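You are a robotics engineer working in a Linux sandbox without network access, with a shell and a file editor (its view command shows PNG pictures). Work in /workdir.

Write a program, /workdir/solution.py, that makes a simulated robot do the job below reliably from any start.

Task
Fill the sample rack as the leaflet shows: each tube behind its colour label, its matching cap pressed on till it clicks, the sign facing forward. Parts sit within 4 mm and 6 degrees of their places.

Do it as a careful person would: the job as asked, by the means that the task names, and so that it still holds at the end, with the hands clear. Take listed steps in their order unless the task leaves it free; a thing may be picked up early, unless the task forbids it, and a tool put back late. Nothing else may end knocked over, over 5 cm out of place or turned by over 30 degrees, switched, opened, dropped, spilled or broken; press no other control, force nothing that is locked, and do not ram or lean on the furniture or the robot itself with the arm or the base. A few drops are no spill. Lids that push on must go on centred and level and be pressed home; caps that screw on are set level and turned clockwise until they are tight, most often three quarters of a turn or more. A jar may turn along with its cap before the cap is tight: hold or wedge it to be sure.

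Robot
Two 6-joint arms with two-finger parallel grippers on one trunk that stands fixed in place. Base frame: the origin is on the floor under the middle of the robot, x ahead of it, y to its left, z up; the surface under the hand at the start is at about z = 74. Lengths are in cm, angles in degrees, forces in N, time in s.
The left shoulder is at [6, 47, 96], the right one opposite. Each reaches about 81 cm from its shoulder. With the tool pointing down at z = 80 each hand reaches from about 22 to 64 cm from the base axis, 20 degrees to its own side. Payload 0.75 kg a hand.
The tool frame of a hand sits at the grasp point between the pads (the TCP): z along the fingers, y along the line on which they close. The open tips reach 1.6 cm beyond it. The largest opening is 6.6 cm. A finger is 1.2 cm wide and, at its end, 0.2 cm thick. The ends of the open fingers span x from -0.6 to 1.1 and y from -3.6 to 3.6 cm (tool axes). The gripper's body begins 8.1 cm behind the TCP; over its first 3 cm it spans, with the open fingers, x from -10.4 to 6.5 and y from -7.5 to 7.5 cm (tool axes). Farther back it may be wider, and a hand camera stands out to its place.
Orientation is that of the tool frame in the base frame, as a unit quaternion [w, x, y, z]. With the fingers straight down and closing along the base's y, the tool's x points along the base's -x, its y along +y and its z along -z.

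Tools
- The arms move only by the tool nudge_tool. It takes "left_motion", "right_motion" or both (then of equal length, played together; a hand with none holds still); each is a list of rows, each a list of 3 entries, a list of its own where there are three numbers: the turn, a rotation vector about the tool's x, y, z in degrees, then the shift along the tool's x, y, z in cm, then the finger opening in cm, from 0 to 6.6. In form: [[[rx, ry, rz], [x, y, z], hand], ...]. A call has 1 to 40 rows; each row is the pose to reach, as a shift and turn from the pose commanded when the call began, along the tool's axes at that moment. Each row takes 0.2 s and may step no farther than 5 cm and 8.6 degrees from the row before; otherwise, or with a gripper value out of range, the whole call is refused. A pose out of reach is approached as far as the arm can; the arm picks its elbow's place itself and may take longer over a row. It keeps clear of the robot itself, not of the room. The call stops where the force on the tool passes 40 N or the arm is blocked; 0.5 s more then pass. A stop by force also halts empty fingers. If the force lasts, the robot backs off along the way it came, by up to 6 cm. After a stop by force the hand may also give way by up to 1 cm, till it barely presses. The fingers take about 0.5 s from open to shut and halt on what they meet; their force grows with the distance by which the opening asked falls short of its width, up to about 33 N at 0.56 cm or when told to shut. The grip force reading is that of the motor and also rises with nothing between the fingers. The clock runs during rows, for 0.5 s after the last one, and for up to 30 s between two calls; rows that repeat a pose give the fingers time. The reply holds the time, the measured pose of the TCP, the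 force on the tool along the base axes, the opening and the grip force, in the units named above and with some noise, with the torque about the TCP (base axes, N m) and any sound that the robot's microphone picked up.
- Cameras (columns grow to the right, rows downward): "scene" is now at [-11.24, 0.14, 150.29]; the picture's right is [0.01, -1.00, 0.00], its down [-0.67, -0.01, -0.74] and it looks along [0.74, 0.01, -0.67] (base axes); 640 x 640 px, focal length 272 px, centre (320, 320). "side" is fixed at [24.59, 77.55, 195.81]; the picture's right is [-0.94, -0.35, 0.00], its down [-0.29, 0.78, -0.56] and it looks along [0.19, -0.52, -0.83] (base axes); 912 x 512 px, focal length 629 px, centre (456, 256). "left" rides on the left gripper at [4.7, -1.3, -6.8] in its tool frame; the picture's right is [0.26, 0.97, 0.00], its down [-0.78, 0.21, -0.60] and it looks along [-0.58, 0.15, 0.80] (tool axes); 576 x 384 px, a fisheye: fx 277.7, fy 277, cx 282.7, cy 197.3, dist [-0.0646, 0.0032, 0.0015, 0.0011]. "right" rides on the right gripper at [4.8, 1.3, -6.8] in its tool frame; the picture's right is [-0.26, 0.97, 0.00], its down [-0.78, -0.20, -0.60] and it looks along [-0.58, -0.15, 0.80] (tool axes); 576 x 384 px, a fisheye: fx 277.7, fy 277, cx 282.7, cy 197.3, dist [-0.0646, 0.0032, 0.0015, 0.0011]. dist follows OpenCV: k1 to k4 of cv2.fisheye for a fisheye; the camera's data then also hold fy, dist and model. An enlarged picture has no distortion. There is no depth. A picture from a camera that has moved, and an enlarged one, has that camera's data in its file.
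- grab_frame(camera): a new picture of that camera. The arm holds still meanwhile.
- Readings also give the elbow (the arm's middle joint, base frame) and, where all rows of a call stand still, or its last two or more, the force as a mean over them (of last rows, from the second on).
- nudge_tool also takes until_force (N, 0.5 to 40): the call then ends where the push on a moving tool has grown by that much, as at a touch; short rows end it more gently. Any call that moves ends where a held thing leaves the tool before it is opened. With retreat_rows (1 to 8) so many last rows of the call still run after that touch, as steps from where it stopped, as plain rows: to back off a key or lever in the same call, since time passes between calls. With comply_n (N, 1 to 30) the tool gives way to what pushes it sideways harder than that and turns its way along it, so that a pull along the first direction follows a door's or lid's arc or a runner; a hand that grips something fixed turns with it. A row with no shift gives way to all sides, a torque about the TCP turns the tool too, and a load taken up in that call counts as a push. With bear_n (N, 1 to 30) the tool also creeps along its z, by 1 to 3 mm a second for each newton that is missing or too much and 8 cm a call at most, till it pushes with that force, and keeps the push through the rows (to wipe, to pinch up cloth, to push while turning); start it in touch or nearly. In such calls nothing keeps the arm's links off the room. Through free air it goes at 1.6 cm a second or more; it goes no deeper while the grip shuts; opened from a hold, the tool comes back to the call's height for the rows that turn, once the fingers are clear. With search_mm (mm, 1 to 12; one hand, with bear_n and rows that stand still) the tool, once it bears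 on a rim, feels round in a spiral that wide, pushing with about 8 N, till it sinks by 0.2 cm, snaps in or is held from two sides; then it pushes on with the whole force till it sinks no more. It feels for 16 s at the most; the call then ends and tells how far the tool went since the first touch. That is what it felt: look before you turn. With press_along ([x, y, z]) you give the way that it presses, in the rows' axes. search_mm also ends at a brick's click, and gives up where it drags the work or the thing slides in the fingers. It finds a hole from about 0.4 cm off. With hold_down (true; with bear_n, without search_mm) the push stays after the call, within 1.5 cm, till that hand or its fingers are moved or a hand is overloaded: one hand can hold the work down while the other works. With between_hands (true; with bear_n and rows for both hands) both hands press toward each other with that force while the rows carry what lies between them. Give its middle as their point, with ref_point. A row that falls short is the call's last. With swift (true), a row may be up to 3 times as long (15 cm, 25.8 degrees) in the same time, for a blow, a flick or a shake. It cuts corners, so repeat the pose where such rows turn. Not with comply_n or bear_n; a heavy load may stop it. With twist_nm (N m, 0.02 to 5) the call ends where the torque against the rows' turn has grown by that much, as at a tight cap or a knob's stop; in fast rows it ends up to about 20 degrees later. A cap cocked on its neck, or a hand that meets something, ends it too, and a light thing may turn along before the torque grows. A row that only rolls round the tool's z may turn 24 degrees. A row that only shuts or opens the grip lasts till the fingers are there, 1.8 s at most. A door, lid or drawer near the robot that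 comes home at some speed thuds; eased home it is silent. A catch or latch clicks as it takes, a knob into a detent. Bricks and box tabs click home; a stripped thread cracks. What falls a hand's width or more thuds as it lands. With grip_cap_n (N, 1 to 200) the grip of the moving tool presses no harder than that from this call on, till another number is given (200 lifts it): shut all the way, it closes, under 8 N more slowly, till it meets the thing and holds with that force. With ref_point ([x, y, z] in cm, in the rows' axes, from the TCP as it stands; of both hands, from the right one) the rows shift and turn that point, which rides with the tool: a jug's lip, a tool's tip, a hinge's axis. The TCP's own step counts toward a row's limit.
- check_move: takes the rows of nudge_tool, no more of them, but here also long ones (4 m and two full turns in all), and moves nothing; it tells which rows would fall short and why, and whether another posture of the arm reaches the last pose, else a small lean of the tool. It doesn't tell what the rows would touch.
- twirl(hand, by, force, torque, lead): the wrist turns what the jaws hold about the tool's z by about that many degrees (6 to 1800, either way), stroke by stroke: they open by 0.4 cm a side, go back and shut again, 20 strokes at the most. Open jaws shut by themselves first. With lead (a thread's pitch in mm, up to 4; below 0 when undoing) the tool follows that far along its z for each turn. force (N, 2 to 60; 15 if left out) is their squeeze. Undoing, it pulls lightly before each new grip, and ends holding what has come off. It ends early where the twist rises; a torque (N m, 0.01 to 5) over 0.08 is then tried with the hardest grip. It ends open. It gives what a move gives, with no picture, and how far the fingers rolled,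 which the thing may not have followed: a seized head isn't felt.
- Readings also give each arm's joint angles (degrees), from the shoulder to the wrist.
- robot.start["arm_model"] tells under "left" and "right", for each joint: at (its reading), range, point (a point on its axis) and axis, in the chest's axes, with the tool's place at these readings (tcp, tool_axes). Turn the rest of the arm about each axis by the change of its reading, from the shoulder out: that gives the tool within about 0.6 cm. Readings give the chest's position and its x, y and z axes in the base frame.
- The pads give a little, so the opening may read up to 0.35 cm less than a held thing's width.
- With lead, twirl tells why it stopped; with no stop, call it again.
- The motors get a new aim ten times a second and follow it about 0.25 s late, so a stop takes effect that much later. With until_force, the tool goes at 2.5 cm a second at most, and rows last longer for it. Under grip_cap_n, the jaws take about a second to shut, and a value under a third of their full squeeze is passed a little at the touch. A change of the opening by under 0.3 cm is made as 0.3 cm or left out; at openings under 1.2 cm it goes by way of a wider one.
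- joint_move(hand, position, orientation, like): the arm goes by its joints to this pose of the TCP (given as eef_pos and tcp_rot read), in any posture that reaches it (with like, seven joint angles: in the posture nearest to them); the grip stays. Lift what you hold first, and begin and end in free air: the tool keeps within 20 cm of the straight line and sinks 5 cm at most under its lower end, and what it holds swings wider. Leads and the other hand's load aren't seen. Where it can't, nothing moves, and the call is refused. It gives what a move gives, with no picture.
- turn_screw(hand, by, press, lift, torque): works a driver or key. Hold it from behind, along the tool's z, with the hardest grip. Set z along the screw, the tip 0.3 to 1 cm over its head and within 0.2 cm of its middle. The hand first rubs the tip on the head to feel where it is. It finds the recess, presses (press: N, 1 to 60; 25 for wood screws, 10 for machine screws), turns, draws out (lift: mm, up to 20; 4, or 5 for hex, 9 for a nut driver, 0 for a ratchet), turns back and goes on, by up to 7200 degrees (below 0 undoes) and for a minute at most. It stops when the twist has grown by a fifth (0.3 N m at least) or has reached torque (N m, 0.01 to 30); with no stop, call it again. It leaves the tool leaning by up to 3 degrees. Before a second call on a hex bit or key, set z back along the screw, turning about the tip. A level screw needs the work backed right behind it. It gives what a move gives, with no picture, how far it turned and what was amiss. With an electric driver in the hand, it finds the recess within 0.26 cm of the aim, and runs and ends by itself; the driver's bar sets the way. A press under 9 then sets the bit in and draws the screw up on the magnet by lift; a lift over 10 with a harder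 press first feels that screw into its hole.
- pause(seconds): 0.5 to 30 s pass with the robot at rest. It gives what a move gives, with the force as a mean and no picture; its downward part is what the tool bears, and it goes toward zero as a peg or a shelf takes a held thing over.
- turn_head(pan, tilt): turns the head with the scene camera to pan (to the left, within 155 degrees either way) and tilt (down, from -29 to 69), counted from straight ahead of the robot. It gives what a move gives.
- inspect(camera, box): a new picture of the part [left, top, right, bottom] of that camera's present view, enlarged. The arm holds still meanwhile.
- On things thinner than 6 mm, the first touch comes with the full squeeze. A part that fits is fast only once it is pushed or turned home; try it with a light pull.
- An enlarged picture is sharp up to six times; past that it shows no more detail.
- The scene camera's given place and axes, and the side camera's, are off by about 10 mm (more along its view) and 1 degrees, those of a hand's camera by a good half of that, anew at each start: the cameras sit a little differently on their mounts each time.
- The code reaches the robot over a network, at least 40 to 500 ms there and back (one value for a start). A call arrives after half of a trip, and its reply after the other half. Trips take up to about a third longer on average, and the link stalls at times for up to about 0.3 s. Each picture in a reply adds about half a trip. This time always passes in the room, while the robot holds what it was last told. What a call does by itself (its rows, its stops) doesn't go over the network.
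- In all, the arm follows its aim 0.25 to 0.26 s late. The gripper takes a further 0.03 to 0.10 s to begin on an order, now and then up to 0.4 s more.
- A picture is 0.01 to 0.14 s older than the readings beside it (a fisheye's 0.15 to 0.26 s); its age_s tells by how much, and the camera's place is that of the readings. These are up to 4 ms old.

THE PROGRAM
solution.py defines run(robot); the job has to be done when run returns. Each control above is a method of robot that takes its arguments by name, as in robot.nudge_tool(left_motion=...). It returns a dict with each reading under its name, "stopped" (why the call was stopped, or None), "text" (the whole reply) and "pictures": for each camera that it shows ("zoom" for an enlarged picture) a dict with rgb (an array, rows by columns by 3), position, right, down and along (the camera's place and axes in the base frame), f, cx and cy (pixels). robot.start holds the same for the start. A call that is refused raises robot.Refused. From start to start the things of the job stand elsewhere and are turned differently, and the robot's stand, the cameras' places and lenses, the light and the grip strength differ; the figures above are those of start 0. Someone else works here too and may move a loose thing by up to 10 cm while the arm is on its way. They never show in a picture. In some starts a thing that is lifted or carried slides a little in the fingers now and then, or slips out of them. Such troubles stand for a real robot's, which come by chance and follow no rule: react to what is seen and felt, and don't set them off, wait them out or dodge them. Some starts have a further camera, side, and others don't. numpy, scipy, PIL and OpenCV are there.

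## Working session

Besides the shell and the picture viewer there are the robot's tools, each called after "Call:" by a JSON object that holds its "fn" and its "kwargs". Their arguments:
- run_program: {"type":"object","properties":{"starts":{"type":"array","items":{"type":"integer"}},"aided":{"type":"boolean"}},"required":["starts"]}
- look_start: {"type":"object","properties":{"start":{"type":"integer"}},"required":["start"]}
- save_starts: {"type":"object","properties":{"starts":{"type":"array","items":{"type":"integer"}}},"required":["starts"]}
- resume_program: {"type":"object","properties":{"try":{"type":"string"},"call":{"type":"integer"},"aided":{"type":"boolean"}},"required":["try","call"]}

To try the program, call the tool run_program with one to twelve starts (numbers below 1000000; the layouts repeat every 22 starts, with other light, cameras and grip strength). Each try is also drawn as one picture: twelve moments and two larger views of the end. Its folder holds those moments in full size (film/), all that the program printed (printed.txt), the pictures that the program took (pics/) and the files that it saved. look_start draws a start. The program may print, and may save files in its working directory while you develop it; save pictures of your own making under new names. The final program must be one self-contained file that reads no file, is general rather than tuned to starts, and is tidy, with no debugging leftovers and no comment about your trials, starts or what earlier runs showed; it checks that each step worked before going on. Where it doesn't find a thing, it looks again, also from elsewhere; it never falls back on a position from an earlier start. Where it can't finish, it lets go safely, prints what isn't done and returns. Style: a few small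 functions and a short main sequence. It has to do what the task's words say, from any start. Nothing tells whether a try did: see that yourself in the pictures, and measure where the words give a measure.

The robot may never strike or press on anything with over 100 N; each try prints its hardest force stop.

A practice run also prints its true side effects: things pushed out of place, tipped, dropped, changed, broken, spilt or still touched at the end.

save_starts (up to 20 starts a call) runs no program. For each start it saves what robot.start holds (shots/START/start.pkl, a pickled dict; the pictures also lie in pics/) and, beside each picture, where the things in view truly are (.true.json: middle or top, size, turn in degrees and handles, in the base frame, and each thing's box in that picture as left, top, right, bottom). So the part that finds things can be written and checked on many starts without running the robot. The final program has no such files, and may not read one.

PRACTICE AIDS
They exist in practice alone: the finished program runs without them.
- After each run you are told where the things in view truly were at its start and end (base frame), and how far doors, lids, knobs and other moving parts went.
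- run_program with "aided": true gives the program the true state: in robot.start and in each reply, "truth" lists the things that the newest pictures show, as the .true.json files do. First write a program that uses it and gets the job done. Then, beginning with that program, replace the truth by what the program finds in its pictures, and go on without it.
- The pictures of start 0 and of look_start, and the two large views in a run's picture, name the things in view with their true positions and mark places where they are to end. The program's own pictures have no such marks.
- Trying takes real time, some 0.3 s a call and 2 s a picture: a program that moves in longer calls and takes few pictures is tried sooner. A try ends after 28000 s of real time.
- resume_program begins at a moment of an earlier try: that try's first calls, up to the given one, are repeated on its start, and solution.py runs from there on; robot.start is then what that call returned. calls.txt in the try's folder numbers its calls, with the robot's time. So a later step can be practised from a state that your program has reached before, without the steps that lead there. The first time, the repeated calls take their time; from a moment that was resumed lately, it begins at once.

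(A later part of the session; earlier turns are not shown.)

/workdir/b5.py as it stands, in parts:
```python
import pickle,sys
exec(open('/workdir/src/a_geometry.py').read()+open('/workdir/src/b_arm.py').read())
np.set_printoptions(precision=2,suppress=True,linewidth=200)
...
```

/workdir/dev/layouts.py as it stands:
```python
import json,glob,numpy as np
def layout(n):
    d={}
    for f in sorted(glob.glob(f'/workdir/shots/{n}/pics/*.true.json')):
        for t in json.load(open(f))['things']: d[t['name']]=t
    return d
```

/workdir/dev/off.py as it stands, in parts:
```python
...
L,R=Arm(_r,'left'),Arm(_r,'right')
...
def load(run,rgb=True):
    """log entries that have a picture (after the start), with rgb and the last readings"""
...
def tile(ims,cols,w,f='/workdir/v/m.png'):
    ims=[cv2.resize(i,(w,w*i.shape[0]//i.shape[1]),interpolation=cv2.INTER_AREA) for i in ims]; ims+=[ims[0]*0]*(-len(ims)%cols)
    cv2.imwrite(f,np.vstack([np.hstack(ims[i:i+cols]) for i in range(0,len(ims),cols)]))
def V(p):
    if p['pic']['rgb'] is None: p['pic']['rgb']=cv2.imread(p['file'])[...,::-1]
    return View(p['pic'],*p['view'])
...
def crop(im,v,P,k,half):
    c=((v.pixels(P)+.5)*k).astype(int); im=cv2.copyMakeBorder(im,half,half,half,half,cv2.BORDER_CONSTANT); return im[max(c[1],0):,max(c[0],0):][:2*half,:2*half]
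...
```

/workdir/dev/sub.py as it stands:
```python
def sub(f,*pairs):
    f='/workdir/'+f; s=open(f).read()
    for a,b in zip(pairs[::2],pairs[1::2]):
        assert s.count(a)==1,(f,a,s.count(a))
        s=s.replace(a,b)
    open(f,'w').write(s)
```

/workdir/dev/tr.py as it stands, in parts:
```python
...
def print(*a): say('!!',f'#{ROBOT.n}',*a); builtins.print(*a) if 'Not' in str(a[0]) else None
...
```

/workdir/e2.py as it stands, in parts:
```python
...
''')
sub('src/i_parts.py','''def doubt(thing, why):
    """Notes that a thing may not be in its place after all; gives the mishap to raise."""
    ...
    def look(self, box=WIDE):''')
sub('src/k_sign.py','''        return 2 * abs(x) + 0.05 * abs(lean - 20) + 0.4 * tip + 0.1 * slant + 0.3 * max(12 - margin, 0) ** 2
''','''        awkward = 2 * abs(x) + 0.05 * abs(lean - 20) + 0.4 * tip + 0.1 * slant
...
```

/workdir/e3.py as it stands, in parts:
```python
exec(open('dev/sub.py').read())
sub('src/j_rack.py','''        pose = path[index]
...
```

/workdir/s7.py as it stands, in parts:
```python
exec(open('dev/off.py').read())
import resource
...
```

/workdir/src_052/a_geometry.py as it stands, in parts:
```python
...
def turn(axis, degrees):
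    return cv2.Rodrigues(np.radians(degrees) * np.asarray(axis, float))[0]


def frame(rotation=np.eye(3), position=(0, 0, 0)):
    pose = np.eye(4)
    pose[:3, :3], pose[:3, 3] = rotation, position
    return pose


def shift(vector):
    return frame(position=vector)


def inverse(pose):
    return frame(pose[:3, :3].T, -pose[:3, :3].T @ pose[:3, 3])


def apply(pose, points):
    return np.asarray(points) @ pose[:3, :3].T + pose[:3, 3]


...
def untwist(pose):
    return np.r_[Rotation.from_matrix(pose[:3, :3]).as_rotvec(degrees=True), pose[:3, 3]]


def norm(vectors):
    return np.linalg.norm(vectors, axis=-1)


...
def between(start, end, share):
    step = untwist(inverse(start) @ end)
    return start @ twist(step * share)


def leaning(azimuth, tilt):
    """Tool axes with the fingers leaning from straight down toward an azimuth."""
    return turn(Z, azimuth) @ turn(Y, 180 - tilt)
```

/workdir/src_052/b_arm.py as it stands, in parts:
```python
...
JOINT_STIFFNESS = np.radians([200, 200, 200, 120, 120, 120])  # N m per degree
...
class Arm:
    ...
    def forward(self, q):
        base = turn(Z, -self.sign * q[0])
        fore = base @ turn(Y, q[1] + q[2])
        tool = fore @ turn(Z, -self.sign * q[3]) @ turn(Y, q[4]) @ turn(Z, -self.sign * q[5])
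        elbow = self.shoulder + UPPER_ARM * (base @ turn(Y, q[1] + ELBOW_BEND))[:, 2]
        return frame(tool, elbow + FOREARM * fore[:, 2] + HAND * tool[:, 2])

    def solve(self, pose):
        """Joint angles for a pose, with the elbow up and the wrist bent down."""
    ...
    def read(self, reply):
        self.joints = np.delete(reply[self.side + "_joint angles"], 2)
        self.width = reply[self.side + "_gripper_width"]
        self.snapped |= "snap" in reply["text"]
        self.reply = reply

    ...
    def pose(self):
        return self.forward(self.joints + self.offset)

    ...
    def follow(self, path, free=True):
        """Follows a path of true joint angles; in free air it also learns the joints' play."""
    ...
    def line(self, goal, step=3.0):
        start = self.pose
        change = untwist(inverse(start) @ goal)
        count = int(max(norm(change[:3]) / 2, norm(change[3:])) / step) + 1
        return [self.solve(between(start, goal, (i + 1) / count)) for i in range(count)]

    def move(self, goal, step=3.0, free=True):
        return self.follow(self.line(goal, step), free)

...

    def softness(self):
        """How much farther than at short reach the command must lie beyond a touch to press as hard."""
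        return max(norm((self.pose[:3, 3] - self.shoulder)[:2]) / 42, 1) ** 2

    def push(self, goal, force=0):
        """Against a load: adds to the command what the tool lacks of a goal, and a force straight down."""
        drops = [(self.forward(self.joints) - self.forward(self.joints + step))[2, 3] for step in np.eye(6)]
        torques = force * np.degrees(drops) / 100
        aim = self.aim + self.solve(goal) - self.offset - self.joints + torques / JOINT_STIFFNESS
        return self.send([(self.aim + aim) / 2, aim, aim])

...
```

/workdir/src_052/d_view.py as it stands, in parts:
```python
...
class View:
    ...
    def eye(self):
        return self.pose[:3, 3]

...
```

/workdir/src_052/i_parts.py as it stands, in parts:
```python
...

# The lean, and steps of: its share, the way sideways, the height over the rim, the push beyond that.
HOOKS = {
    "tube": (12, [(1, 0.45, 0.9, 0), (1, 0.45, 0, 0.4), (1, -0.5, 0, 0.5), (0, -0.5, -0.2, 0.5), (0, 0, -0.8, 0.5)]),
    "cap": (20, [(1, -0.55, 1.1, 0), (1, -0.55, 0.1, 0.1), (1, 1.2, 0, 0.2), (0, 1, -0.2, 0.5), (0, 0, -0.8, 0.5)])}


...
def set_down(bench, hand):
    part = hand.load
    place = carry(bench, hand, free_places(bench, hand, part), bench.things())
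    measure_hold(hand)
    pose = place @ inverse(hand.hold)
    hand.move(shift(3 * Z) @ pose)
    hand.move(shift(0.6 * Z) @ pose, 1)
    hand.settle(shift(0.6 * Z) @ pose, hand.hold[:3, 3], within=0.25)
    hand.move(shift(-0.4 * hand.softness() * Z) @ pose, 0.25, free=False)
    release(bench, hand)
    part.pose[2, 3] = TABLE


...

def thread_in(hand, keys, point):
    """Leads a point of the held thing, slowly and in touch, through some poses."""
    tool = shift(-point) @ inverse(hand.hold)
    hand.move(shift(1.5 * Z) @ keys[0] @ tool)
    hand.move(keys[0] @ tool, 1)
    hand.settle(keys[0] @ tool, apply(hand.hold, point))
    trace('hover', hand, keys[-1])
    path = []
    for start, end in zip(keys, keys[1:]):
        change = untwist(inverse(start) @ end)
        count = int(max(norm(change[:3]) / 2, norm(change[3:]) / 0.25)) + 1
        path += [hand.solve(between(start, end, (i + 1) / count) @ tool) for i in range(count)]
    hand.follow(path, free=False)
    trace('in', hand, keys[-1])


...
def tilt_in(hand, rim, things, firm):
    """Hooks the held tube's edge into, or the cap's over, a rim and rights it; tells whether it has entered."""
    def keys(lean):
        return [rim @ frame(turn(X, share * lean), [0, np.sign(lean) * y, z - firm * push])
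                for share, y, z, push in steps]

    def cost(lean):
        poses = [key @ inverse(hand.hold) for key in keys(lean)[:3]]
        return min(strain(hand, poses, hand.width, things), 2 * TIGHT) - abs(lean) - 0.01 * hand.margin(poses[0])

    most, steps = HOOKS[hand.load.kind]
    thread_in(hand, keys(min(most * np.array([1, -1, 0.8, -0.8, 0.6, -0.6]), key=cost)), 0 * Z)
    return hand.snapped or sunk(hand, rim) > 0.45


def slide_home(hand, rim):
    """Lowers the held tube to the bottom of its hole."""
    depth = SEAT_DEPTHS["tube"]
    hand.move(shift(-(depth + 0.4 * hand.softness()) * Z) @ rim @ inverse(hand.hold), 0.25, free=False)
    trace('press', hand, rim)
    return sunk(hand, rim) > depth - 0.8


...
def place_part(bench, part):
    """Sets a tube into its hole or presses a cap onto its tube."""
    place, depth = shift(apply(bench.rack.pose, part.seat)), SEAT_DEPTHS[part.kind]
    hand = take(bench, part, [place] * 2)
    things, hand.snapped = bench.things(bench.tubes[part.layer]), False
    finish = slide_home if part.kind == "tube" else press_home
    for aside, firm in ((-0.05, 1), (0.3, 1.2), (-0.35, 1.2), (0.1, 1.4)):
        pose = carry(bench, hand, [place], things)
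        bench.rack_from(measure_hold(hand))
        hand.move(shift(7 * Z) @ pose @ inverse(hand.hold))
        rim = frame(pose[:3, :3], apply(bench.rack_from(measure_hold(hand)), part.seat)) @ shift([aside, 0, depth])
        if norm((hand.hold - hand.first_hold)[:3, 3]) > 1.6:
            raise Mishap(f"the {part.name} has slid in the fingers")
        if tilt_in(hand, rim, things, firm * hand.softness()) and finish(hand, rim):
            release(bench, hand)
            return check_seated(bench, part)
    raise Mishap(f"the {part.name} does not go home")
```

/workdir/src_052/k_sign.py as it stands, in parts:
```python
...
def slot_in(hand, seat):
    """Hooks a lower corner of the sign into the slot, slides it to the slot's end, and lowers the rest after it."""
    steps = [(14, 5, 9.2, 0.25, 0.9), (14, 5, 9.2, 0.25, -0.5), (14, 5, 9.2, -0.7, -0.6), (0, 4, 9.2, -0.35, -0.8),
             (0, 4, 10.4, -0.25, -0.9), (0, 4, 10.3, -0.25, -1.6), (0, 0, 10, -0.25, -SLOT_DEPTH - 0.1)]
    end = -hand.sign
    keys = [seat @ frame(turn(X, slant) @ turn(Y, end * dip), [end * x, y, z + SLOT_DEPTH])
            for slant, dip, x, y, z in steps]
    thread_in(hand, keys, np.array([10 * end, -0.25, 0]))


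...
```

```bash
cd /workdir && awk '{n=substr($1,2)+0} n>=508 && n<=535' runs/052_start107/out.txt | grep -v ' rack \[.*lean' | cut -c1-130;  awk '{n=substr($1,2)+0} n>=574 && n<=612' runs/052_start107/out.txt | grep -v ' rack \[.*lean' | cut -c1-130; cat > s8.py <<'E'
exec(open('dev/off.py').read())
log,P=load('052_start107',False); ims=[]
for p in P:
    if 515<=p['n']<=582 and p['camera']=='left':
        v=V(p); im=cv2.resize(cv2.imread(p['file']),None,fx=1,fy=1); c=crop(im,v,apply(v.hand,[0.3,0,1.1]),1,130); cv2.putText(c,str(p['n']),(5,20),0,.7,(0,0,255),2); ims.append(c)
tile(ims,5,260)
E
python s8.py
```

```text
#511 hover [-0.05 -0.62 2.02] lean 20  [-7.8, 17.8, -1.6]  
#512 in [0.63 0.27 0.90] lean 2  [8.9, -11.9, 15.6]  
#516 hold l orange cap tilt 22 w 2.99 fit [0.12 0.04 -0.04] sup 0.55 gain -0.0 
#518 hold l orange cap tilt 22 w 2.99 fit [0.19 0.02 -0.02] sup 0.59 gain -0.0 
#525 hover [-0.10 -0.64 2.10] lean 20  [-7.8, 17.0, -1.5]  
#526 in [0.37 0.13 0.57] lean 2  [-0.7, 2.1, 13.9]  
#527 press [0.14 0.03 0.45] lean 0  [-5.9, 9.9, 16.0]  
#528 press [0.07 -0.01 0.54] lean 0  [-7.5, 12.0, 21.6]  
#529 press [0.03 -0.09 0.47] lean 0  [-9.2, 14.2, 24.1]  
#530 press [0.15 -0.15 0.37] lean 0  [-3.6, 4.1, 33.6]  
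#534 press [-0.10 -0.27 0.27] lean 1  [-3.5, 3.6, 2.4]  
#535 press [0.16 0.06 0.22] lean 0  [-3.1, 4.0, 10.9]  
#582 hold l orange cap tilt 22 w 2.97 fit [0.31 0.01 0.52] sup 0.61 gain 6.2 
#593 == add_part orange cap play [0.32 0.39 -0.38 0.06] [0.68 0.29 -0.29 0.01]
#597 survey 3 rack [36.92 -1.24] -89.5 true [36.70 -1.80] -90
#599 locate orange cap [47.07 26.03] moved [-0.23 -0.17] sup 1.00 
#601 locate orange cap [46.95 26.10] moved [-0.12 0.07] sup 1.00 
#605 hold l orange cap tilt 22 w 3.0 fit [0.13 0.08 -0.24] sup 0.90 gain -0.0 
#610 hold l orange cap tilt 22 w 3.0 fit [0.19 0.05 -0.25] sup 0.83 gain -0.0 
#612 hold l orange cap tilt 22 w 3.0 fit [-0.02 0.09 -0.27] sup 0.90 gain -0.0 
```

View /workdir/v/m.png

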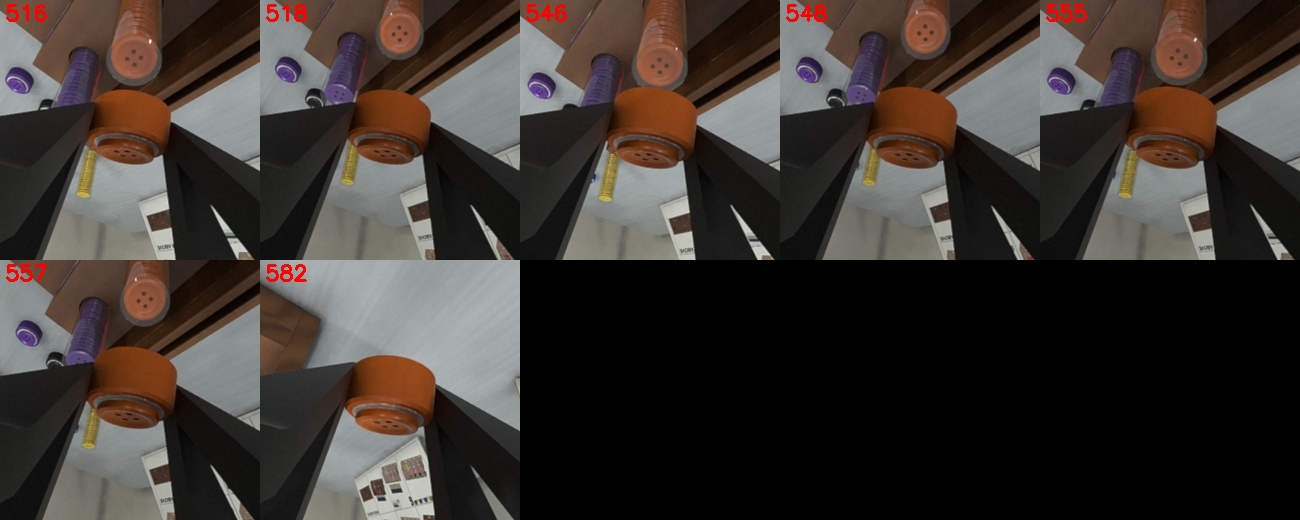

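```bash
cd /workdir && cat > e4.py <<'E'
exec(open('dev/sub.py').read())
sub('src/b_arm.py','''    def softness(self):
        """How much farther than at short reach the command must lie beyond a touch to press as hard."""
        return max(norm((self.pose[:3, 3] - self.shoulder)[:2]) / 42, 1) ** 2

    def push(self, goal, force=0):
        """Against a load: adds to the command what the tool lacks of a goal, and a force straight down."""
        drops = [(self.forward(self.joints) - self.forward(self.joints + step))[2, 3] for step in np.eye(6)]
        torques = force * np.degrees(drops) / 100
        aim = self.aim + self.solve(goal) - self.offset - self.joints + torques / JOINT_STIFFNESS
''','''    def give(self):
        """The angles by which the joints' commands must lead for the tool to press straight down with 1 N."""
        drops = [(self.forward(self.joints) - self.forward(self.joints + step))[2, 3] for step in np.eye(6)]
        return np.degrees(drops) / 100 / JOINT_STIFFNESS

    def lower(self, goal):
        """Goes slowly down to a goal where something stops the tool, and bears on that lightly."""
        path = self.line(goal, 0.25)
        self.follow(path + [path[-1] + force * self.give() for force in (1, 2, 3)], free=False)

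    def push(self, goal, force=0):
        """Against a load: adds to the command what the tool lacks of a goal, and a force straight down."""
        aim = self.aim + self.solve(goal) - self.offset - self.joints + force * self.give()
''')
sub('src/i_parts.py','''# The lean, and steps of: its share, the way sideways, the height over the rim, the push beyond that.
HOOKS = {
    "tube": (12, [(1, 0.45, 0.9, 0), (1, 0.45, 0, 0.4), (1, -0.5, 0, 0.5), (0, -0.5, -0.2, 0.5), (0, 0, -0.8, 0.5)]),
    "cap": (20, [(1, -0.55, 1.1, 0), (1, -0.55, 0.1, 0.1), (1, 1.2, 0, 0.2), (0, 1, -0.2, 0.5), (0, 0, -0.8, 0.5)])}
''','''# The lean, and steps of: its share, the way sideways, the height over the rim, the force downward.
HOOKS = {"tube": (12, [(1, 0.45, 0.9, 0), (1, 0.45, 0, 3), (1, -0.5, 0, 4), (0, -0.5, -0.2, 4), (0, 0, -0.8, 4)]),
         "cap": (20, [(1, -0.55, 1.1, 0), (1, -0.55, 0.1, 1), (1, 1.2, 0, 2.5), (0, 1, -0.2, 5), (0, 0, -0.8, 5)])}
''','''    hand.move(shift(-0.4 * hand.softness() * Z) @ pose, 0.25, free=False)
''','''    hand.lower(pose)
''','''def thread_in(hand, keys, point):
    """Leads a point of the held thing, slowly and in touch, through some poses."""
''','''def thread_in(hand, keys, forces, point):
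    """Leads a point of the held thing slowly through some poses, bearing down with a force at each."""
''','''    path = []
    for start, end in zip(keys, keys[1:]):
''','''    path, give = [], hand.give()
    for start, end, *bearings in zip(keys, keys[1:], forces, forces[1:]):
''','''        path += [hand.solve(between(start, end, (i + 1) / count) @ tool) for i in range(count)]
''','''        path += [hand.solve(between(start, end, share) @ tool) + np.interp(share, (0, 1), bearings) * give
                 for share in np.arange(1, count + 1) / count]
''','''        return [rim @ frame(turn(X, share * lean), [0, np.sign(lean) * y, z - firm * push])
                for share, y, z, push in steps]
''','''        return [rim @ frame(turn(X, share * lean), [0, np.sign(lean) * y, z]) for share, y, z, _ in steps]
''','''    thread_in(hand, keys(min(most * np.array([1, -1, 0.8, -0.8, 0.6, -0.6]), key=cost)), 0 * Z)
''','''    best = min(most * np.array([1, -1, 0.8, -0.8, 0.6, -0.6]), key=cost)
    thread_in(hand, keys(best), [firm * force for *_, force in steps], 0 * Z)
''','''    hand.move(shift(-(depth + 0.4 * hand.softness()) * Z) @ rim @ inverse(hand.hold), 0.25, free=False)
''','''    hand.lower(shift(-depth * Z) @ rim @ inverse(hand.hold))
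''','firm * hand.softness())','firm)','((-0.05, 1), (0.3, 1.2), (-0.35, 1.2), (0.1, 1.4))','((0, 1), (-0.35, 1.3), (0.35, 1.3), (-0.1, 1.6))')
sub('src/k_sign.py','thread_in(hand, keys, np.array','thread_in(hand, keys, np.zeros(len(keys)), np.array')
E
python e4.py && grep -n softness src/*; ./mk.sh dev/tr.py; python - <<'E'
exec(open('/workdir/dev/off.py').read())
for P,az,t in (([38.5,-6.6,88],-55,22),([31,10,85],-55,12),([38,30,82],-30,22)):
    T=frame(leaning(az,t),P); L.joints=L.solve(T); g=L.give(); print(P,g,untwist(L.forward(L.joints+g)@inverse(T))[:3],(L.forward(L.joints+g)-T)[:3,3]*10)
E
```

```text
[38.5, -6.6, 88] [0.   0.18 0.11 0.   0.03 0.  ] [0.27 0.16 0.  ] [-0.42  0.7  -2.68]
[31, 10, 85] [ 0.    0.13  0.08 -0.    0.02  0.  ] [ 0.19  0.13 -0.  ] [-0.47  0.69 -1.41]
[38, 30, 82] [ 0.    0.1   0.07 -0.    0.03  0.  ] [ 0.1   0.19 -0.  ] [-0.8   0.41 -1.01]
```

Call:
{"fn": "run_program", "kwargs": {"starts": [107,109,111,112,113,114,115,116,117,118], "aided": true}}

```text
start 107: the program ran to its end; ended at 1552 s after 931 calls; force stops 0; side effects: none; picture: runs/053_start107/film.png
truly, at the start (base frame, cm): sample rack middle [53.7, -1.3, 79.9], turned -88.0 degrees; black button tube middle [65.3, 37.8, 78.8], turned -74.0 degrees; red button tube middle [42.0, -13.3, 78.8], turned -108.0 degrees; blue button tube middle [49.9, 26.4, 78.8], turned -68.0 degrees; yellow button tube middle [52.6, -32.8, 78.8], turned 135.0 degrees; green button tube middle [62.2, 24.7, 78.8], turned -76.0 degrees; pink button tube middle [59.1, -35.6, 78.8], turned -93.0 degrees; orange button tube middle [66.2, 11.0, 78.8], turned -108.0 degrees; purple button tube middle [54.2, -20.8, 78.8], turned -60.0 degrees; header sign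 middle [74.3, 30.1, 79.2], turned -118.0 degrees; black tube cap middle [41.1, -27.8, 75.0], turned 75.0 degrees; red tube cap middle [34.8, 32.7, 75.0], turned -13.0 degrees; blue tube cap middle [53.7, -43.8, 75.0], turned 167.0 degrees; yellow tube cap middle [35.1, 10.4, 75.0], turned -120.0 degrees; green tube cap middle [45.1, -21.6, 75.0], turned 68.0 degrees; pink tube cap middle [45.9, 18.6, 75.0], turned -166.0 degrees
truly, at the end (base frame, cm): sample rack middle [36.1, -1.9, 79.9], turned -89.0 degrees; black button tube middle [31.5, 9.4, 79.8], turned -77.0 degrees; red button tube middle [31.6, 3.0, 79.8], turned -117.0 degrees; blue button tube middle [31.7, -3.6, 79.8], turned -48.0 degrees; yellow button tube middle [31.7, -10.1, 79.8], turned 148.0 degrees; green button tube middle [37.9, 6.3, 83.0], turned -59.0 degrees; pink button tube middle [37.9, -0.2, 83.0], turned -77.0 degrees; orange button tube middle [38.0, -6.8, 83.0], turned -77.0 degrees; purple button tube middle [38.3, -13.3, 83.0], turned -72.0 degrees; header sign middle [42.4, -1.7, 88.7], turned -89.0 degrees; black tube cap middle [31.5, 9.4, 84.4], turned 35.0 degrees; red tube cap middle [31.6, 3.0, 84.4], turned 16.0 degrees; blue tube cap middle [31.7, -3.6, 84.4], turned -164.0 degrees; yellow tube cap middle [31.7, -10.1, 84.4], turned -80.0 degrees; green tube cap middle [37.9, 6.3, 87.6], turned -29.0 degrees; pink tube cap middle [37.9, -0.2, 87.6], turned -16.0 degrees

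start 109: the program ran to its end; ended at 1276 s after 868 calls; force stops 0; side effects: none; picture: runs/053_start109/film.png
truly, at the start (base frame, cm): sample rack middle [57.6, 9.7, 79.9], turned -85.0 degrees; black button tube middle [53.2, 51.2, 78.8], turned -83.0 degrees; red button tube middle [61.3, -15.3, 78.8], turned -61.0 degrees; blue button tube middle [51.2, 37.9, 78.8], turned -59.0 degrees; yellow button tube middle [64.1, -27.5, 78.8], turned -77.0 degrees; green button tube middle [53.5, 43.2, 78.8], turned -92.0 degrees; pink button tube middle [64.0, -21.5, 78.8], turned -115.0 degrees; orange button tube middle [42.2, 24.0, 78.8], turned 123.0 degrees; purple button tube middle [40.4, -4.1, 78.8], turned -93.0 degrees; header sign middle [62.8, 39.8, 79.2], turned -112.0 degrees; black tube cap middle [33.0, -10.1, 75.0], turned 134.0 degrees; red tube cap middle [36.0, 36.0, 75.0], turned 61.0 degrees; blue tube cap middle [48.8, -34.6, 75.0], turned 170.0 degrees; yellow tube cap middle [51.8, 31.7, 75.0], turned -17.0 degrees; green tube cap middle [44.0, -14.8, 75.0], turned 53.0 degrees; pink tube cap middle [42.6, 35.5, 75.0], turned -47.0 degrees
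truly, at the end (base frame, cm): sample rack middle [36.1, -0.3, 79.9], turned -89.0 degrees; black button tube middle [31.4, 11.0, 79.8], turned -87.0 degrees; red button tube middle [31.6, 4.4, 79.8], turned -56.0 degrees; blue button tube middle [31.7, -2.0, 79.8], turned -48.0 degrees; yellow button tube middle [31.7, -8.6, 79.8], turned -67.0 degrees; green button tube middle [37.8, 7.9, 83.0], turned -40.0 degrees; pink button tube middle [38.1, 1.4, 83.0], turned -145.0 degrees; orange button tube middle [38.0, -5.2, 83.0], turned 104.0 degrees; purple button tube middle [38.3, -11.7, 83.0], turned -117.0 degrees; header sign middle [42.4, -0.2, 88.7], turned -89.0 degrees; black tube cap middle [31.4, 11.0, 84.4], turned -156.0 degrees; red tube cap middle [31.6, 4.4, 84.4], turned 79.0 degrees; blue tube cap middle [31.7, -2.0, 84.4], turned -162.0 degrees; yellow tube cap middle [31.7, -8.6, 84.4], turned -88.0 degrees; green tube cap middle [37.8, 7.9, 87.6], turned 13.0 degrees; pink tube cap middle [38.1, 1.4, 87.6], turned -126.0 degrees

start 111: the program ran to its end; ended at 1020 s after 637 calls; force stops 0; side effects: bt pink is still touched; bt pink cap is still touched; picture: runs/053_start111/film.png
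truly, at the start (base frame, cm): sample rack middle [62.4, 6.0, 79.9], turned 6.0 degrees; black button tube middle [58.9, 35.0, 78.8], turned -91.0 degrees; red button tube middle [53.6, -18.2, 78.8], turned 65.0 degrees; blue button tube middle [51.4, 26.6, 78.8], turned -124.0 degrees; yellow button tube middle [63.4, -24.9, 78.8], turned -62.0 degrees; green button tube middle [61.0, 28.4, 78.8], turned -84.0 degrees; pink button tube middle [59.6, -39.1, 78.8], turned -111.0 degrees; orange button tube middle [52.9, 20.9, 78.8], turned -63.0 degrees; purple button tube middle [52.2, -31.5, 78.8], turned -112.0 degrees; header sign middle [68.6, 32.2, 79.2], turned -79.0 degrees; black tube cap middle [35.9, -23.9, 75.0], turned 125.0 degrees; red tube cap middle [51.3, 33.6, 75.0], turned -43.0 degrees; blue tube cap middle [37.6, -40.9, 75.0], turned 122.0 degrees; yellow tube cap middle [34.5, 12.2, 75.0], turned -77.0 degrees; green tube cap middle [32.8, -10.3, 75.0], turned 106.0 degrees; pink tube cap middle [43.6, 23.8, 75.0], turned -61.0 degrees
truly, at the end (base frame, cm): sample rack middle [44.8, 11.8, 79.9], turned -99.0 degrees; black button tube middle [58.9, 35.0, 78.8], turned -91.0 degrees; red button tube middle [53.6, -18.2, 78.8], turned 65.0 degrees; blue button tube middle [34.1, 51.9, 78.8], turned -133.0 degrees; yellow button tube middle [63.4, -24.9, 78.8], turned -62.0 degrees; green button tube middle [48.0, 19.5, 83.0], turned -64.0 degrees; pink button tube middle [51.9, 47.8, 89.7], turned 26.0 degrees; orange button tube middle [45.9, 6.7, 83.0], turned -52.0 degrees; purple button tube middle [44.9, 0.3, 83.0], turned -119.0 degrees; header sign middle [68.6, 32.2, 79.2], turned -79.0 degrees; black tube cap middle [35.9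, -23.9, 75.0], turned 125.0 degrees; red tube cap middle [51.3, 33.6, 75.0], turned -43.0 degrees; blue tube cap middle [37.6, -40.9, 75.0], turned 122.0 degrees; yellow tube cap middle [31.8, 35.5, 75.0], turned -47.0 degrees; green tube cap middle [48.0, 19.5, 87.6], turned 27.0 degrees; pink tube cap middle [52.1, 48.2, 94.9], turned -135.0 degrees
Not done: black tube, red tube, blue tube, yellow tube, pink cap, orange cap, purple cap, black cap, red cap, blue cap, yellow cap, sign

start 112: the program ran to its end; ended at 1388 s after 908 calls; force stops 0; side effects: none; picture: runs/053_start112/film.png
truly, at the start (base frame, cm): sample rack middle [58.0, 10.0, 79.9], turned -95.0 degrees; black button tube middle [52.2, 49.6, 78.8], turned -55.0 degrees; red button tube middle [41.4, -2.2, 78.8], turned -120.0 degrees; blue button tube middle [52.1, 38.1, 78.8], turned -64.0 degrees; yellow button tube middle [63.0, -13.3, 78.8], turned -127.0 degrees; green button tube middle [51.8, 44.1, 78.8], turned -81.0 degrees; pink button tube middle [58.8, -35.9, 78.8], turned -54.0 degrees; orange button tube middle [51.9, 32.5, 78.8], turned -82.0 degrees; purple button tube middle [54.5, -9.3, 78.8], turned -103.0 degrees; header sign middle [63.1, 41.5, 79.2], turned -60.0 degrees; black tube cap middle [52.7, -16.6, 75.0], turned 122.0 degrees; red tube cap middle [39.1, 44.8, 75.0], turned -167.0 degrees; blue tube cap middle [40.0, -34.3, 75.0], turned -139.0 degrees; yellow tube cap middle [35.2, 21.1, 75.0], turned -66.0 degrees; green tube cap middle [45.4, -9.7, 75.0], turned 57.0 degrees; pink tube cap middle [44.6, 25.0, 75.0], turned -43.0 degrees
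truly, at the end (base frame, cm): sample rack middle [34.4, -1.3, 79.9], turned -91.0 degrees; black button tube middle [30.2, 10.2, 79.8], turned -60.0 degrees; red button tube middle [30.1, 3.6, 79.8], turned -171.0 degrees; blue button tube middle [29.9, -2.9, 79.8], turned -57.0 degrees; yellow button tube middle [29.7, -9.4, 79.8], turned -136.0 degrees; green button tube middle [36.6, 6.8, 83.0], turned -16.0 degrees; pink button tube middle [36.5, 0.4, 83.0], turned -35.0 degrees; orange button tube middle [36.1, -6.3, 83.0], turned -146.0 degrees; purple button tube middle [36.1, -12.7, 83.0], turned -93.0 degrees; header sign middle [40.7, -1.3, 88.7], turned -91.0 degrees; black tube cap middle [30.2, 10.2, 84.4], turned 102.0 degrees; red tube cap middle [30.1, 3.6, 84.4], turned -176.0 degrees; blue tube cap middle [29.9, -2.9, 84.4], turned 170.0 degrees; yellow tube cap middle [29.7, -9.4, 84.4], turned -56.0 degrees; green tube cap middle [36.6, 6.8, 87.6], turned -93.0 degrees; pink tube cap middle [36.5, 0.4, 87.6], turned -43.0 degrees

start 113: the program ran to its end; ended at 1099 s after 748 calls; force stops 0; side effects: none; picture: runs/053_start113/film.png
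truly, at the start (base frame, cm): sample rack middle [61.9, -9.2, 79.9], turned -99.0 degrees; black button tube middle [56.8, 30.2, 78.8], turned 147.0 degrees; red button tube middle [46.6, -24.4, 78.8], turned -110.0 degrees; blue button tube middle [61.3, 20.0, 78.8], turned -88.0 degrees; yellow button tube middle [54.5, -31.4, 78.8], turned -88.0 degrees; green button tube middle [53.4, 23.6, 78.8], turned -55.0 degrees; pink button tube middle [52.6, -47.3, 78.8], turned -88.0 degrees; orange button tube middle [62.1, 11.6, 78.8], turned -85.0 degrees; purple button tube middle [63.6, -39.0, 78.8], turned -94.0 degrees; header sign middle [72.8, 18.2, 79.2], turned -76.0 degrees; black tube cap middle [51.6, -40.4, 75.0], turned 111.0 degrees; red tube cap middle [35.4, 12.9, 75.0], turned 21.0 degrees; blue tube cap middle [37.2, -45.8, 75.0], turned -147.0 degrees; yellow tube cap middle [39.2, -0.6, 75.0], turned -73.0 degrees; green tube cap middle [43.9, -32.0, 75.0], turned 60.0 degrees; pink tube cap middle [44.4, 20.4, 75.0], turned -41.0 degrees
truly, at the end (base frame, cm): sample rack middle [36.2, -2.4, 79.9], turned -91.0 degrees; black button tube middle [32.1, 9.1, 79.8], turned 163.0 degrees; red button tube middle [31.8, 2.7, 79.8], turned 169.0 degrees; blue button tube middle [31.6, -3.9, 79.8], turned -70.0 degrees; yellow button tube middle [31.4, -10.4, 79.8], turned -80.0 degrees; green button tube middle [38.4, 5.8, 83.0], turned -61.0 degrees; pink button tube middle [38.2, -0.8, 83.0], turned -79.0 degrees; orange button tube middle [38.0, -7.3, 83.0], turned -50.0 degrees; purple button tube middle [38.0, -13.8, 83.0], turned -77.0 degrees; header sign middle [42.6, -2.6, 88.7], turned -91.0 degrees; black tube cap middle [32.1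, 9.1, 84.4], turned 101.0 degrees; red tube cap middle [31.8, 2.7, 84.4], turned 63.0 degrees; blue tube cap middle [31.6, -3.9, 84.4], turned -46.0 degrees; yellow tube cap middle [31.4, -10.4, 84.4], turned -64.0 degrees; green tube cap middle [38.4, 5.8, 87.6], turned 37.0 degrees; pink tube cap middle [38.2, -0.8, 87.6], turned -19.0 degrees

start 114: the program ran to its end; ended at 1015 s after 677 calls; force stops 0; side effects: bt green is still touched; picture: runs/053_start114/film.png
truly, at the start (base frame, cm): sample rack middle [62.2, 14.3, 79.9], turned 2.0 degrees; black button tube middle [60.5, 42.1, 78.8], turned -57.0 degrees; red button tube middle [63.4, -14.9, 78.8], turned -90.0 degrees; blue button tube middle [43.3, 23.7, 78.8], turned -71.0 degrees; yellow button tube middle [59.3, -28.9, 78.8], turned 52.0 degrees; green button tube middle [59.8, 36.7, 78.8], turned -110.0 degrees; pink button tube middle [58.5, -17.9, 78.8], turned -97.0 degrees; orange button tube middle [41.2, 17.0, 78.8], turned -67.0 degrees; purple button tube middle [42.4, -4.9, 78.8], turned -125.0 degrees; header sign middle [73.4, 34.5, 79.2], turned -122.0 degrees; black tube cap middle [58.0, -12.5, 75.0], turned 75.0 degrees; red tube cap middle [39.2, 30.1, 75.0], turned -3.0 degrees; blue tube cap middle [34.8, -20.2, 75.0], turned 54.0 degrees; yellow tube cap middle [48.9, 26.1, 75.0], turned -120.0 degrees; green tube cap middle [32.1, -0.9, 75.0], turned 60.0 degrees; pink tube cap middle [50.7, 34.7, 75.0], turned -88.0 degrees
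truly, at the end (base frame, cm): sample rack middle [36.9, -1.6, 79.9], turned -90.0 degrees; black button tube middle [60.5, 42.1, 78.8], turned -57.0 degrees; red button tube middle [55.9, -51.7, 78.8], turned -120.0 degrees; blue button tube middle [53.7, 51.3, 78.8], turned -31.0 degrees; yellow button tube middle [59.3, -28.9, 78.8], turned 52.0 degrees; green button tube middle [35.8, -41.5, 90.5], turned -109.0 degrees; pink button tube middle [38.9, 0.1, 83.0], turned -168.0 degrees; orange button tube middle [38.9, -6.5, 83.0], turned 172.0 degrees; purple button tube middle [38.9, -13.0, 83.0], turned 166.0 degrees; header sign middle [73.4, 34.5, 79.2], turned -122.0 degrees; black tube cap middle [46.4, -51.7, 75.0], turned 92.0 degrees; red tube cap middle [39.2, 30.1, 75.0], turned -3.0 degrees; blue tube cap middle [39.0, -28.6, 75.0], turned 14.0 degrees; yellow tube cap middle [48.9, 26.1, 75.0], turned -120.0 degrees; green tube cap middle [34.6, -38.9, 94.9], turned -112.0 degrees; pink tube cap middle [50.7, 34.7, 75.0], turned -88.0 degrees
Not done: black tube, red tube, blue tube, yellow tube, green cap, pink cap, orange cap, purple cap, black cap, red cap, blue cap, yellow cap, sign

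start 115: the program ran to its end; ended at 1147 s after 773 calls; force stops 0; side effects: none; picture: runs/053_start115/film.png
truly, at the start (base frame, cm): sample rack middle [61.9, -10.8, 79.9], turned -101.0 degrees; black button tube middle [58.2, 34.7, 78.8], turned -61.0 degrees; red button tube middle [64.0, -34.2, 78.8], turned -90.0 degrees; blue button tube middle [52.4, 18.9, 78.8], turned -94.0 degrees; yellow button tube middle [62.4, -44.9, 78.8], turned -54.0 degrees; green button tube middle [57.3, 27.6, 78.8], turned -112.0 degrees; pink button tube middle [61.7, -54.8, 78.8], turned -108.0 degrees; orange button tube middle [46.4, 5.8, 78.8], turned -98.0 degrees; purple button tube middle [54.1, -37.0, 78.8], turned -56.0 degrees; header sign middle [64.0, 15.3, 79.2], turned -51.0 degrees; black tube cap middle [48.4, -37.1, 75.0], turned 105.0 degrees; red tube cap middle [37.5, 23.5, 75.0], turned -23.0 degrees; blue tube cap middle [36.1, -48.4, 75.0], turned 153.0 degrees; yellow tube cap middle [32.6, 1.2, 75.0], turned -59.0 degrees; green tube cap middle [47.2, -25.5, 75.0], turned 71.0 degrees; pink tube cap middle [47.4, 20.5, 75.0], turned -97.0 degrees
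truly, at the end (base frame, cm): sample rack middle [35.3, -1.4, 79.9], turned -91.0 degrees; black button tube middle [31.0, 10.1, 79.8], turned -58.0 degrees; red button tube middle [31.0, 3.6, 79.8], turned -72.0 degrees; blue button tube middle [30.7, -2.9, 79.8], turned -75.0 degrees; yellow button tube middle [30.6, -9.4, 79.8], turned -27.0 degrees; green button tube middle [37.5, 6.7, 83.0], turned -61.0 degrees; pink button tube middle [37.2, 0.2, 83.0], turned -80.0 degrees; orange button tube middle [37.0, -6.3, 83.0], turned -131.0 degrees; purple button tube middle [37.1, -12.8, 83.0], turned -36.0 degrees; header sign middle [41.7, -1.4, 88.7], turned -91.0 degrees; black tube cap middle [31.0, 10.1, 84.4], turned 85.0 degrees; red tube cap middle [31.0, 3.6, 84.4], turned 56.0 degrees; blue tube cap middle [30.7, -2.9, 84.4], turned 153.0 degrees; yellow tube cap middle [30.6, -9.4, 84.4], turned 13.0 degrees; green tube cap middle [37.5, 6.7, 87.6], turned 159.0 degrees; pink tube cap middle [37.2, 0.2, 87.6], turned -107.0 degrees

start 116: the program ran to its end; ended at 1195 s after 816 calls; force stops 0; side effects: none; picture: runs/053_start116/film.png
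truly, at the start (base frame, cm): sample rack middle [61.2, -11.1, 79.9], turned -74.0 degrees; black button tube middle [61.7, 27.5, 78.8], turned -119.0 degrees; red button tube middle [45.9, -20.8, 78.8], turned -110.0 degrees; blue button tube middle [61.5, 19.6, 78.8], turned -45.0 degrees; yellow button tube middle [63.1, -35.3, 78.8], turned -126.0 degrees; green button tube middle [51.2, 17.2, 78.8], turned -75.0 degrees; pink button tube middle [52.5, -43.1, 78.8], turned -96.0 degrees; orange button tube middle [53.0, 12.2, 78.8], turned -89.0 degrees; purple button tube middle [52.5, -31.1, 78.8], turned -127.0 degrees; header sign middle [69.4, 17.9, 79.2], turned -110.0 degrees; black tube cap middle [37.9, -27.6, 75.0], turned 134.0 degrees; red tube cap middle [38.6, 21.5, 75.0], turned -37.0 degrees; blue tube cap middle [36.6, -38.7, 75.0], turned -137.0 degrees; yellow tube cap middle [36.1, 7.1, 75.0], turned -66.0 degrees; green tube cap middle [45.1, -33.6, 75.0], turned 64.0 degrees; pink tube cap middle [53.1, 24.1, 75.0], turned -65.0 degrees
truly, at the end (base frame, cm): sample rack middle [37.3, -3.3, 79.9], turned -90.0 degrees; black button tube middle [32.9, 8.1, 79.8], turned -95.0 degrees; red button tube middle [32.8, 1.6, 79.8], turned -107.0 degrees; blue button tube middle [32.8, -4.9, 79.8], turned -25.0 degrees; yellow button tube middle [32.7, -11.5, 79.8], turned -101.0 degrees; green button tube middle [39.3, 4.8, 83.0], turned -44.0 degrees; pink button tube middle [39.1, -1.7, 83.0], turned -48.0 degrees; orange button tube middle [39.2, -8.2, 83.0], turned -38.0 degrees; purple button tube middle [39.3, -14.8, 83.0], turned -124.0 degrees; header sign middle [43.6, -3.2, 88.7], turned -90.0 degrees; black tube cap middle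 [32.9, 8.1, 84.4], turned 84.0 degrees; red tube cap middle [32.8, 1.6, 84.4], turned -37.0 degrees; blue tube cap middle [32.8, -4.9, 84.4], turned 164.0 degrees; yellow tube cap middle [32.7, -11.5, 84.4], turned -145.0 degrees; green tube cap middle [39.3, 4.8, 87.6], turned 155.0 degrees; pink tube cap middle [39.1, -1.7, 87.6], turned -92.0 degrees

start 117: the program ran to its end; ended at 994 s after 699 calls; force stops 0; side effects: none; picture: runs/053_start117/film.png
truly, at the start (base frame, cm): sample rack middle [54.4, -0.1, 79.9], turned -96.0 degrees; black button tube middle [62.2, 27.5, 78.8], turned -89.0 degrees; red button tube middle [65.6, -22.7, 78.8], turned -66.0 degrees; blue button tube middle [59.7, 32.5, 78.8], turned -76.0 degrees; yellow button tube middle [52.1, -36.1, 78.8], turned 3.0 degrees; green button tube middle [53.4, 29.8, 78.8], turned -119.0 degrees; pink button tube middle [65.0, -31.7, 78.8], turned 16.0 degrees; orange button tube middle [61.6, 22.1, 78.8], turned -118.0 degrees; purple button tube middle [52.5, -29.0, 78.8], turned -114.0 degrees; header sign middle [77.7, 27.5, 79.2], turned -111.0 degrees; black tube cap middle [36.4, -24.4, 75.0], turned 117.0 degrees; red tube cap middle [38.5, 28.9, 75.0], turned -15.0 degrees; blue tube cap middle [57.8, -33.6, 75.0], turned -7.0 degrees; yellow tube cap middle [41.0, 16.0, 75.0], turned -83.0 degrees; green tube cap middle [50.2, -23.2, 75.0], turned 107.0 degrees; pink tube cap middle [47.1, 32.7, 75.0], turned -16.0 degrees
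truly, at the end (base frame, cm): sample rack middle [34.3, -1.1, 79.9], turned -86.0 degrees; black button tube middle [29.0, 9.9, 79.8], turned -30.0 degrees; red button tube middle [29.5, 3.5, 79.8], turned -53.0 degrees; blue button tube middle [29.8, -3.0, 79.8], turned -53.0 degrees; yellow button tube middle [30.3, -9.6, 79.8], turned 5.0 degrees; green button tube middle [35.6, 7.2, 83.0], turned -109.0 degrees; pink button tube middle [36.0, 0.6, 83.0], turned 38.0 degrees; orange button tube middle [36.5, -5.9, 83.0], turned -164.0 degrees; purple button tube middle [37.0, -12.4, 83.0], turned -48.0 degrees; header sign middle [40.6, -0.6, 88.7], turned -86.0 degrees; black tube cap middle [29.0, 9.9, 84.4], turned 67.0 degrees; red tube cap middle [29.5, 3.5, 84.4], turned 15.0 degrees; blue tube cap middle [29.8, -3.0, 84.4], turned 33.0 degrees; yellow tube cap middle [30.3, -9.6, 84.4], turned -34.0 degrees; green tube cap middle [35.6, 7.2, 87.6], turned 137.0 degrees; pink tube cap middle [36.0, 0.6, 87.6], turned -27.0 degrees

start 118: the program ran to its end; ended at 1448 s after 833 calls; force stops 0; side effects: bt blue is still touched; bt blue cap is still touched; picture: runs/053_start118/film.png
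truly, at the start (base frame, cm): sample rack middle [60.0, -10.4, 79.9], turned -102.0 degrees; black button tube middle [59.3, 24.6, 78.8], turned -80.0 degrees; red button tube middle [63.5, -33.9, 78.8], turned -67.0 degrees; blue button tube middle [58.8, 17.4, 78.8], turned -15.0 degrees; yellow button tube middle [52.5, -44.8, 78.8], turned 134.0 degrees; green button tube middle [52.3, 17.6, 78.8], turned -86.0 degrees; pink button tube middle [63.8, -43.0, 78.8], turned -84.0 degrees; orange button tube middle [51.1, 11.4, 78.8], turned -75.0 degrees; purple button tube middle [58.4, -37.2, 78.8], turned -59.0 degrees; header sign middle [66.7, 20.0, 79.2], turned -96.0 degrees; black tube cap middle [52.7, -30.2, 75.0], turned 109.0 degrees; red tube cap middle [51.1, 28.1, 75.0], turned 8.0 degrees; blue tube cap middle [32.3, -39.2, 75.0], turned -170.0 degrees; yellow tube cap middle [44.8, 2.1, 75.0], turned -118.0 degrees; green tube cap middle [41.5, -22.1, 75.0], turned 47.0 degrees; pink tube cap middle [35.4, 11.9, 75.0], turned -33.0 degrees
truly, at the end (base frame, cm): sample rack middle [35.4, -1.6, 79.9], turned -89.0 degrees; black button tube middle [30.7, 9.6, 79.8], turned -43.0 degrees; red button tube middle [30.8, 3.1, 79.8], turned -55.0 degrees; blue button tube middle [38.1, -30.6, 90.2], turned -79.0 degrees; yellow button tube middle [31.1, -9.7, 79.8], turned -176.0 degrees; green button tube middle [37.2, 6.5, 83.0], turned -55.0 degrees; pink button tube middle [37.1, 0.0, 83.0], turned -48.0 degrees; orange button tube middle [37.3, -6.5, 83.0], turned -34.0 degrees; purple button tube middle [37.4, -12.9, 83.0], turned -55.0 degrees; header sign middle [66.7, 20.0, 79.2], turned -96.0 degrees; black tube cap middle [30.7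, 9.6, 84.4], turned 159.0 degrees; red tube cap middle [30.8, 3.1, 84.4], turned -17.0 degrees; blue tube cap middle [37.9, -30.5, 95.4], turned 35.0 degrees; yellow tube cap middle [39.8, 42.0, 75.0], turned -148.0 degrees; green tube cap middle [37.2, 6.5, 87.6], turned 128.0 degrees; pink tube cap middle [37.1, 0.0, 87.6], turned -34.0 degrees
Not done: blue cap, yellow cap, sign
```

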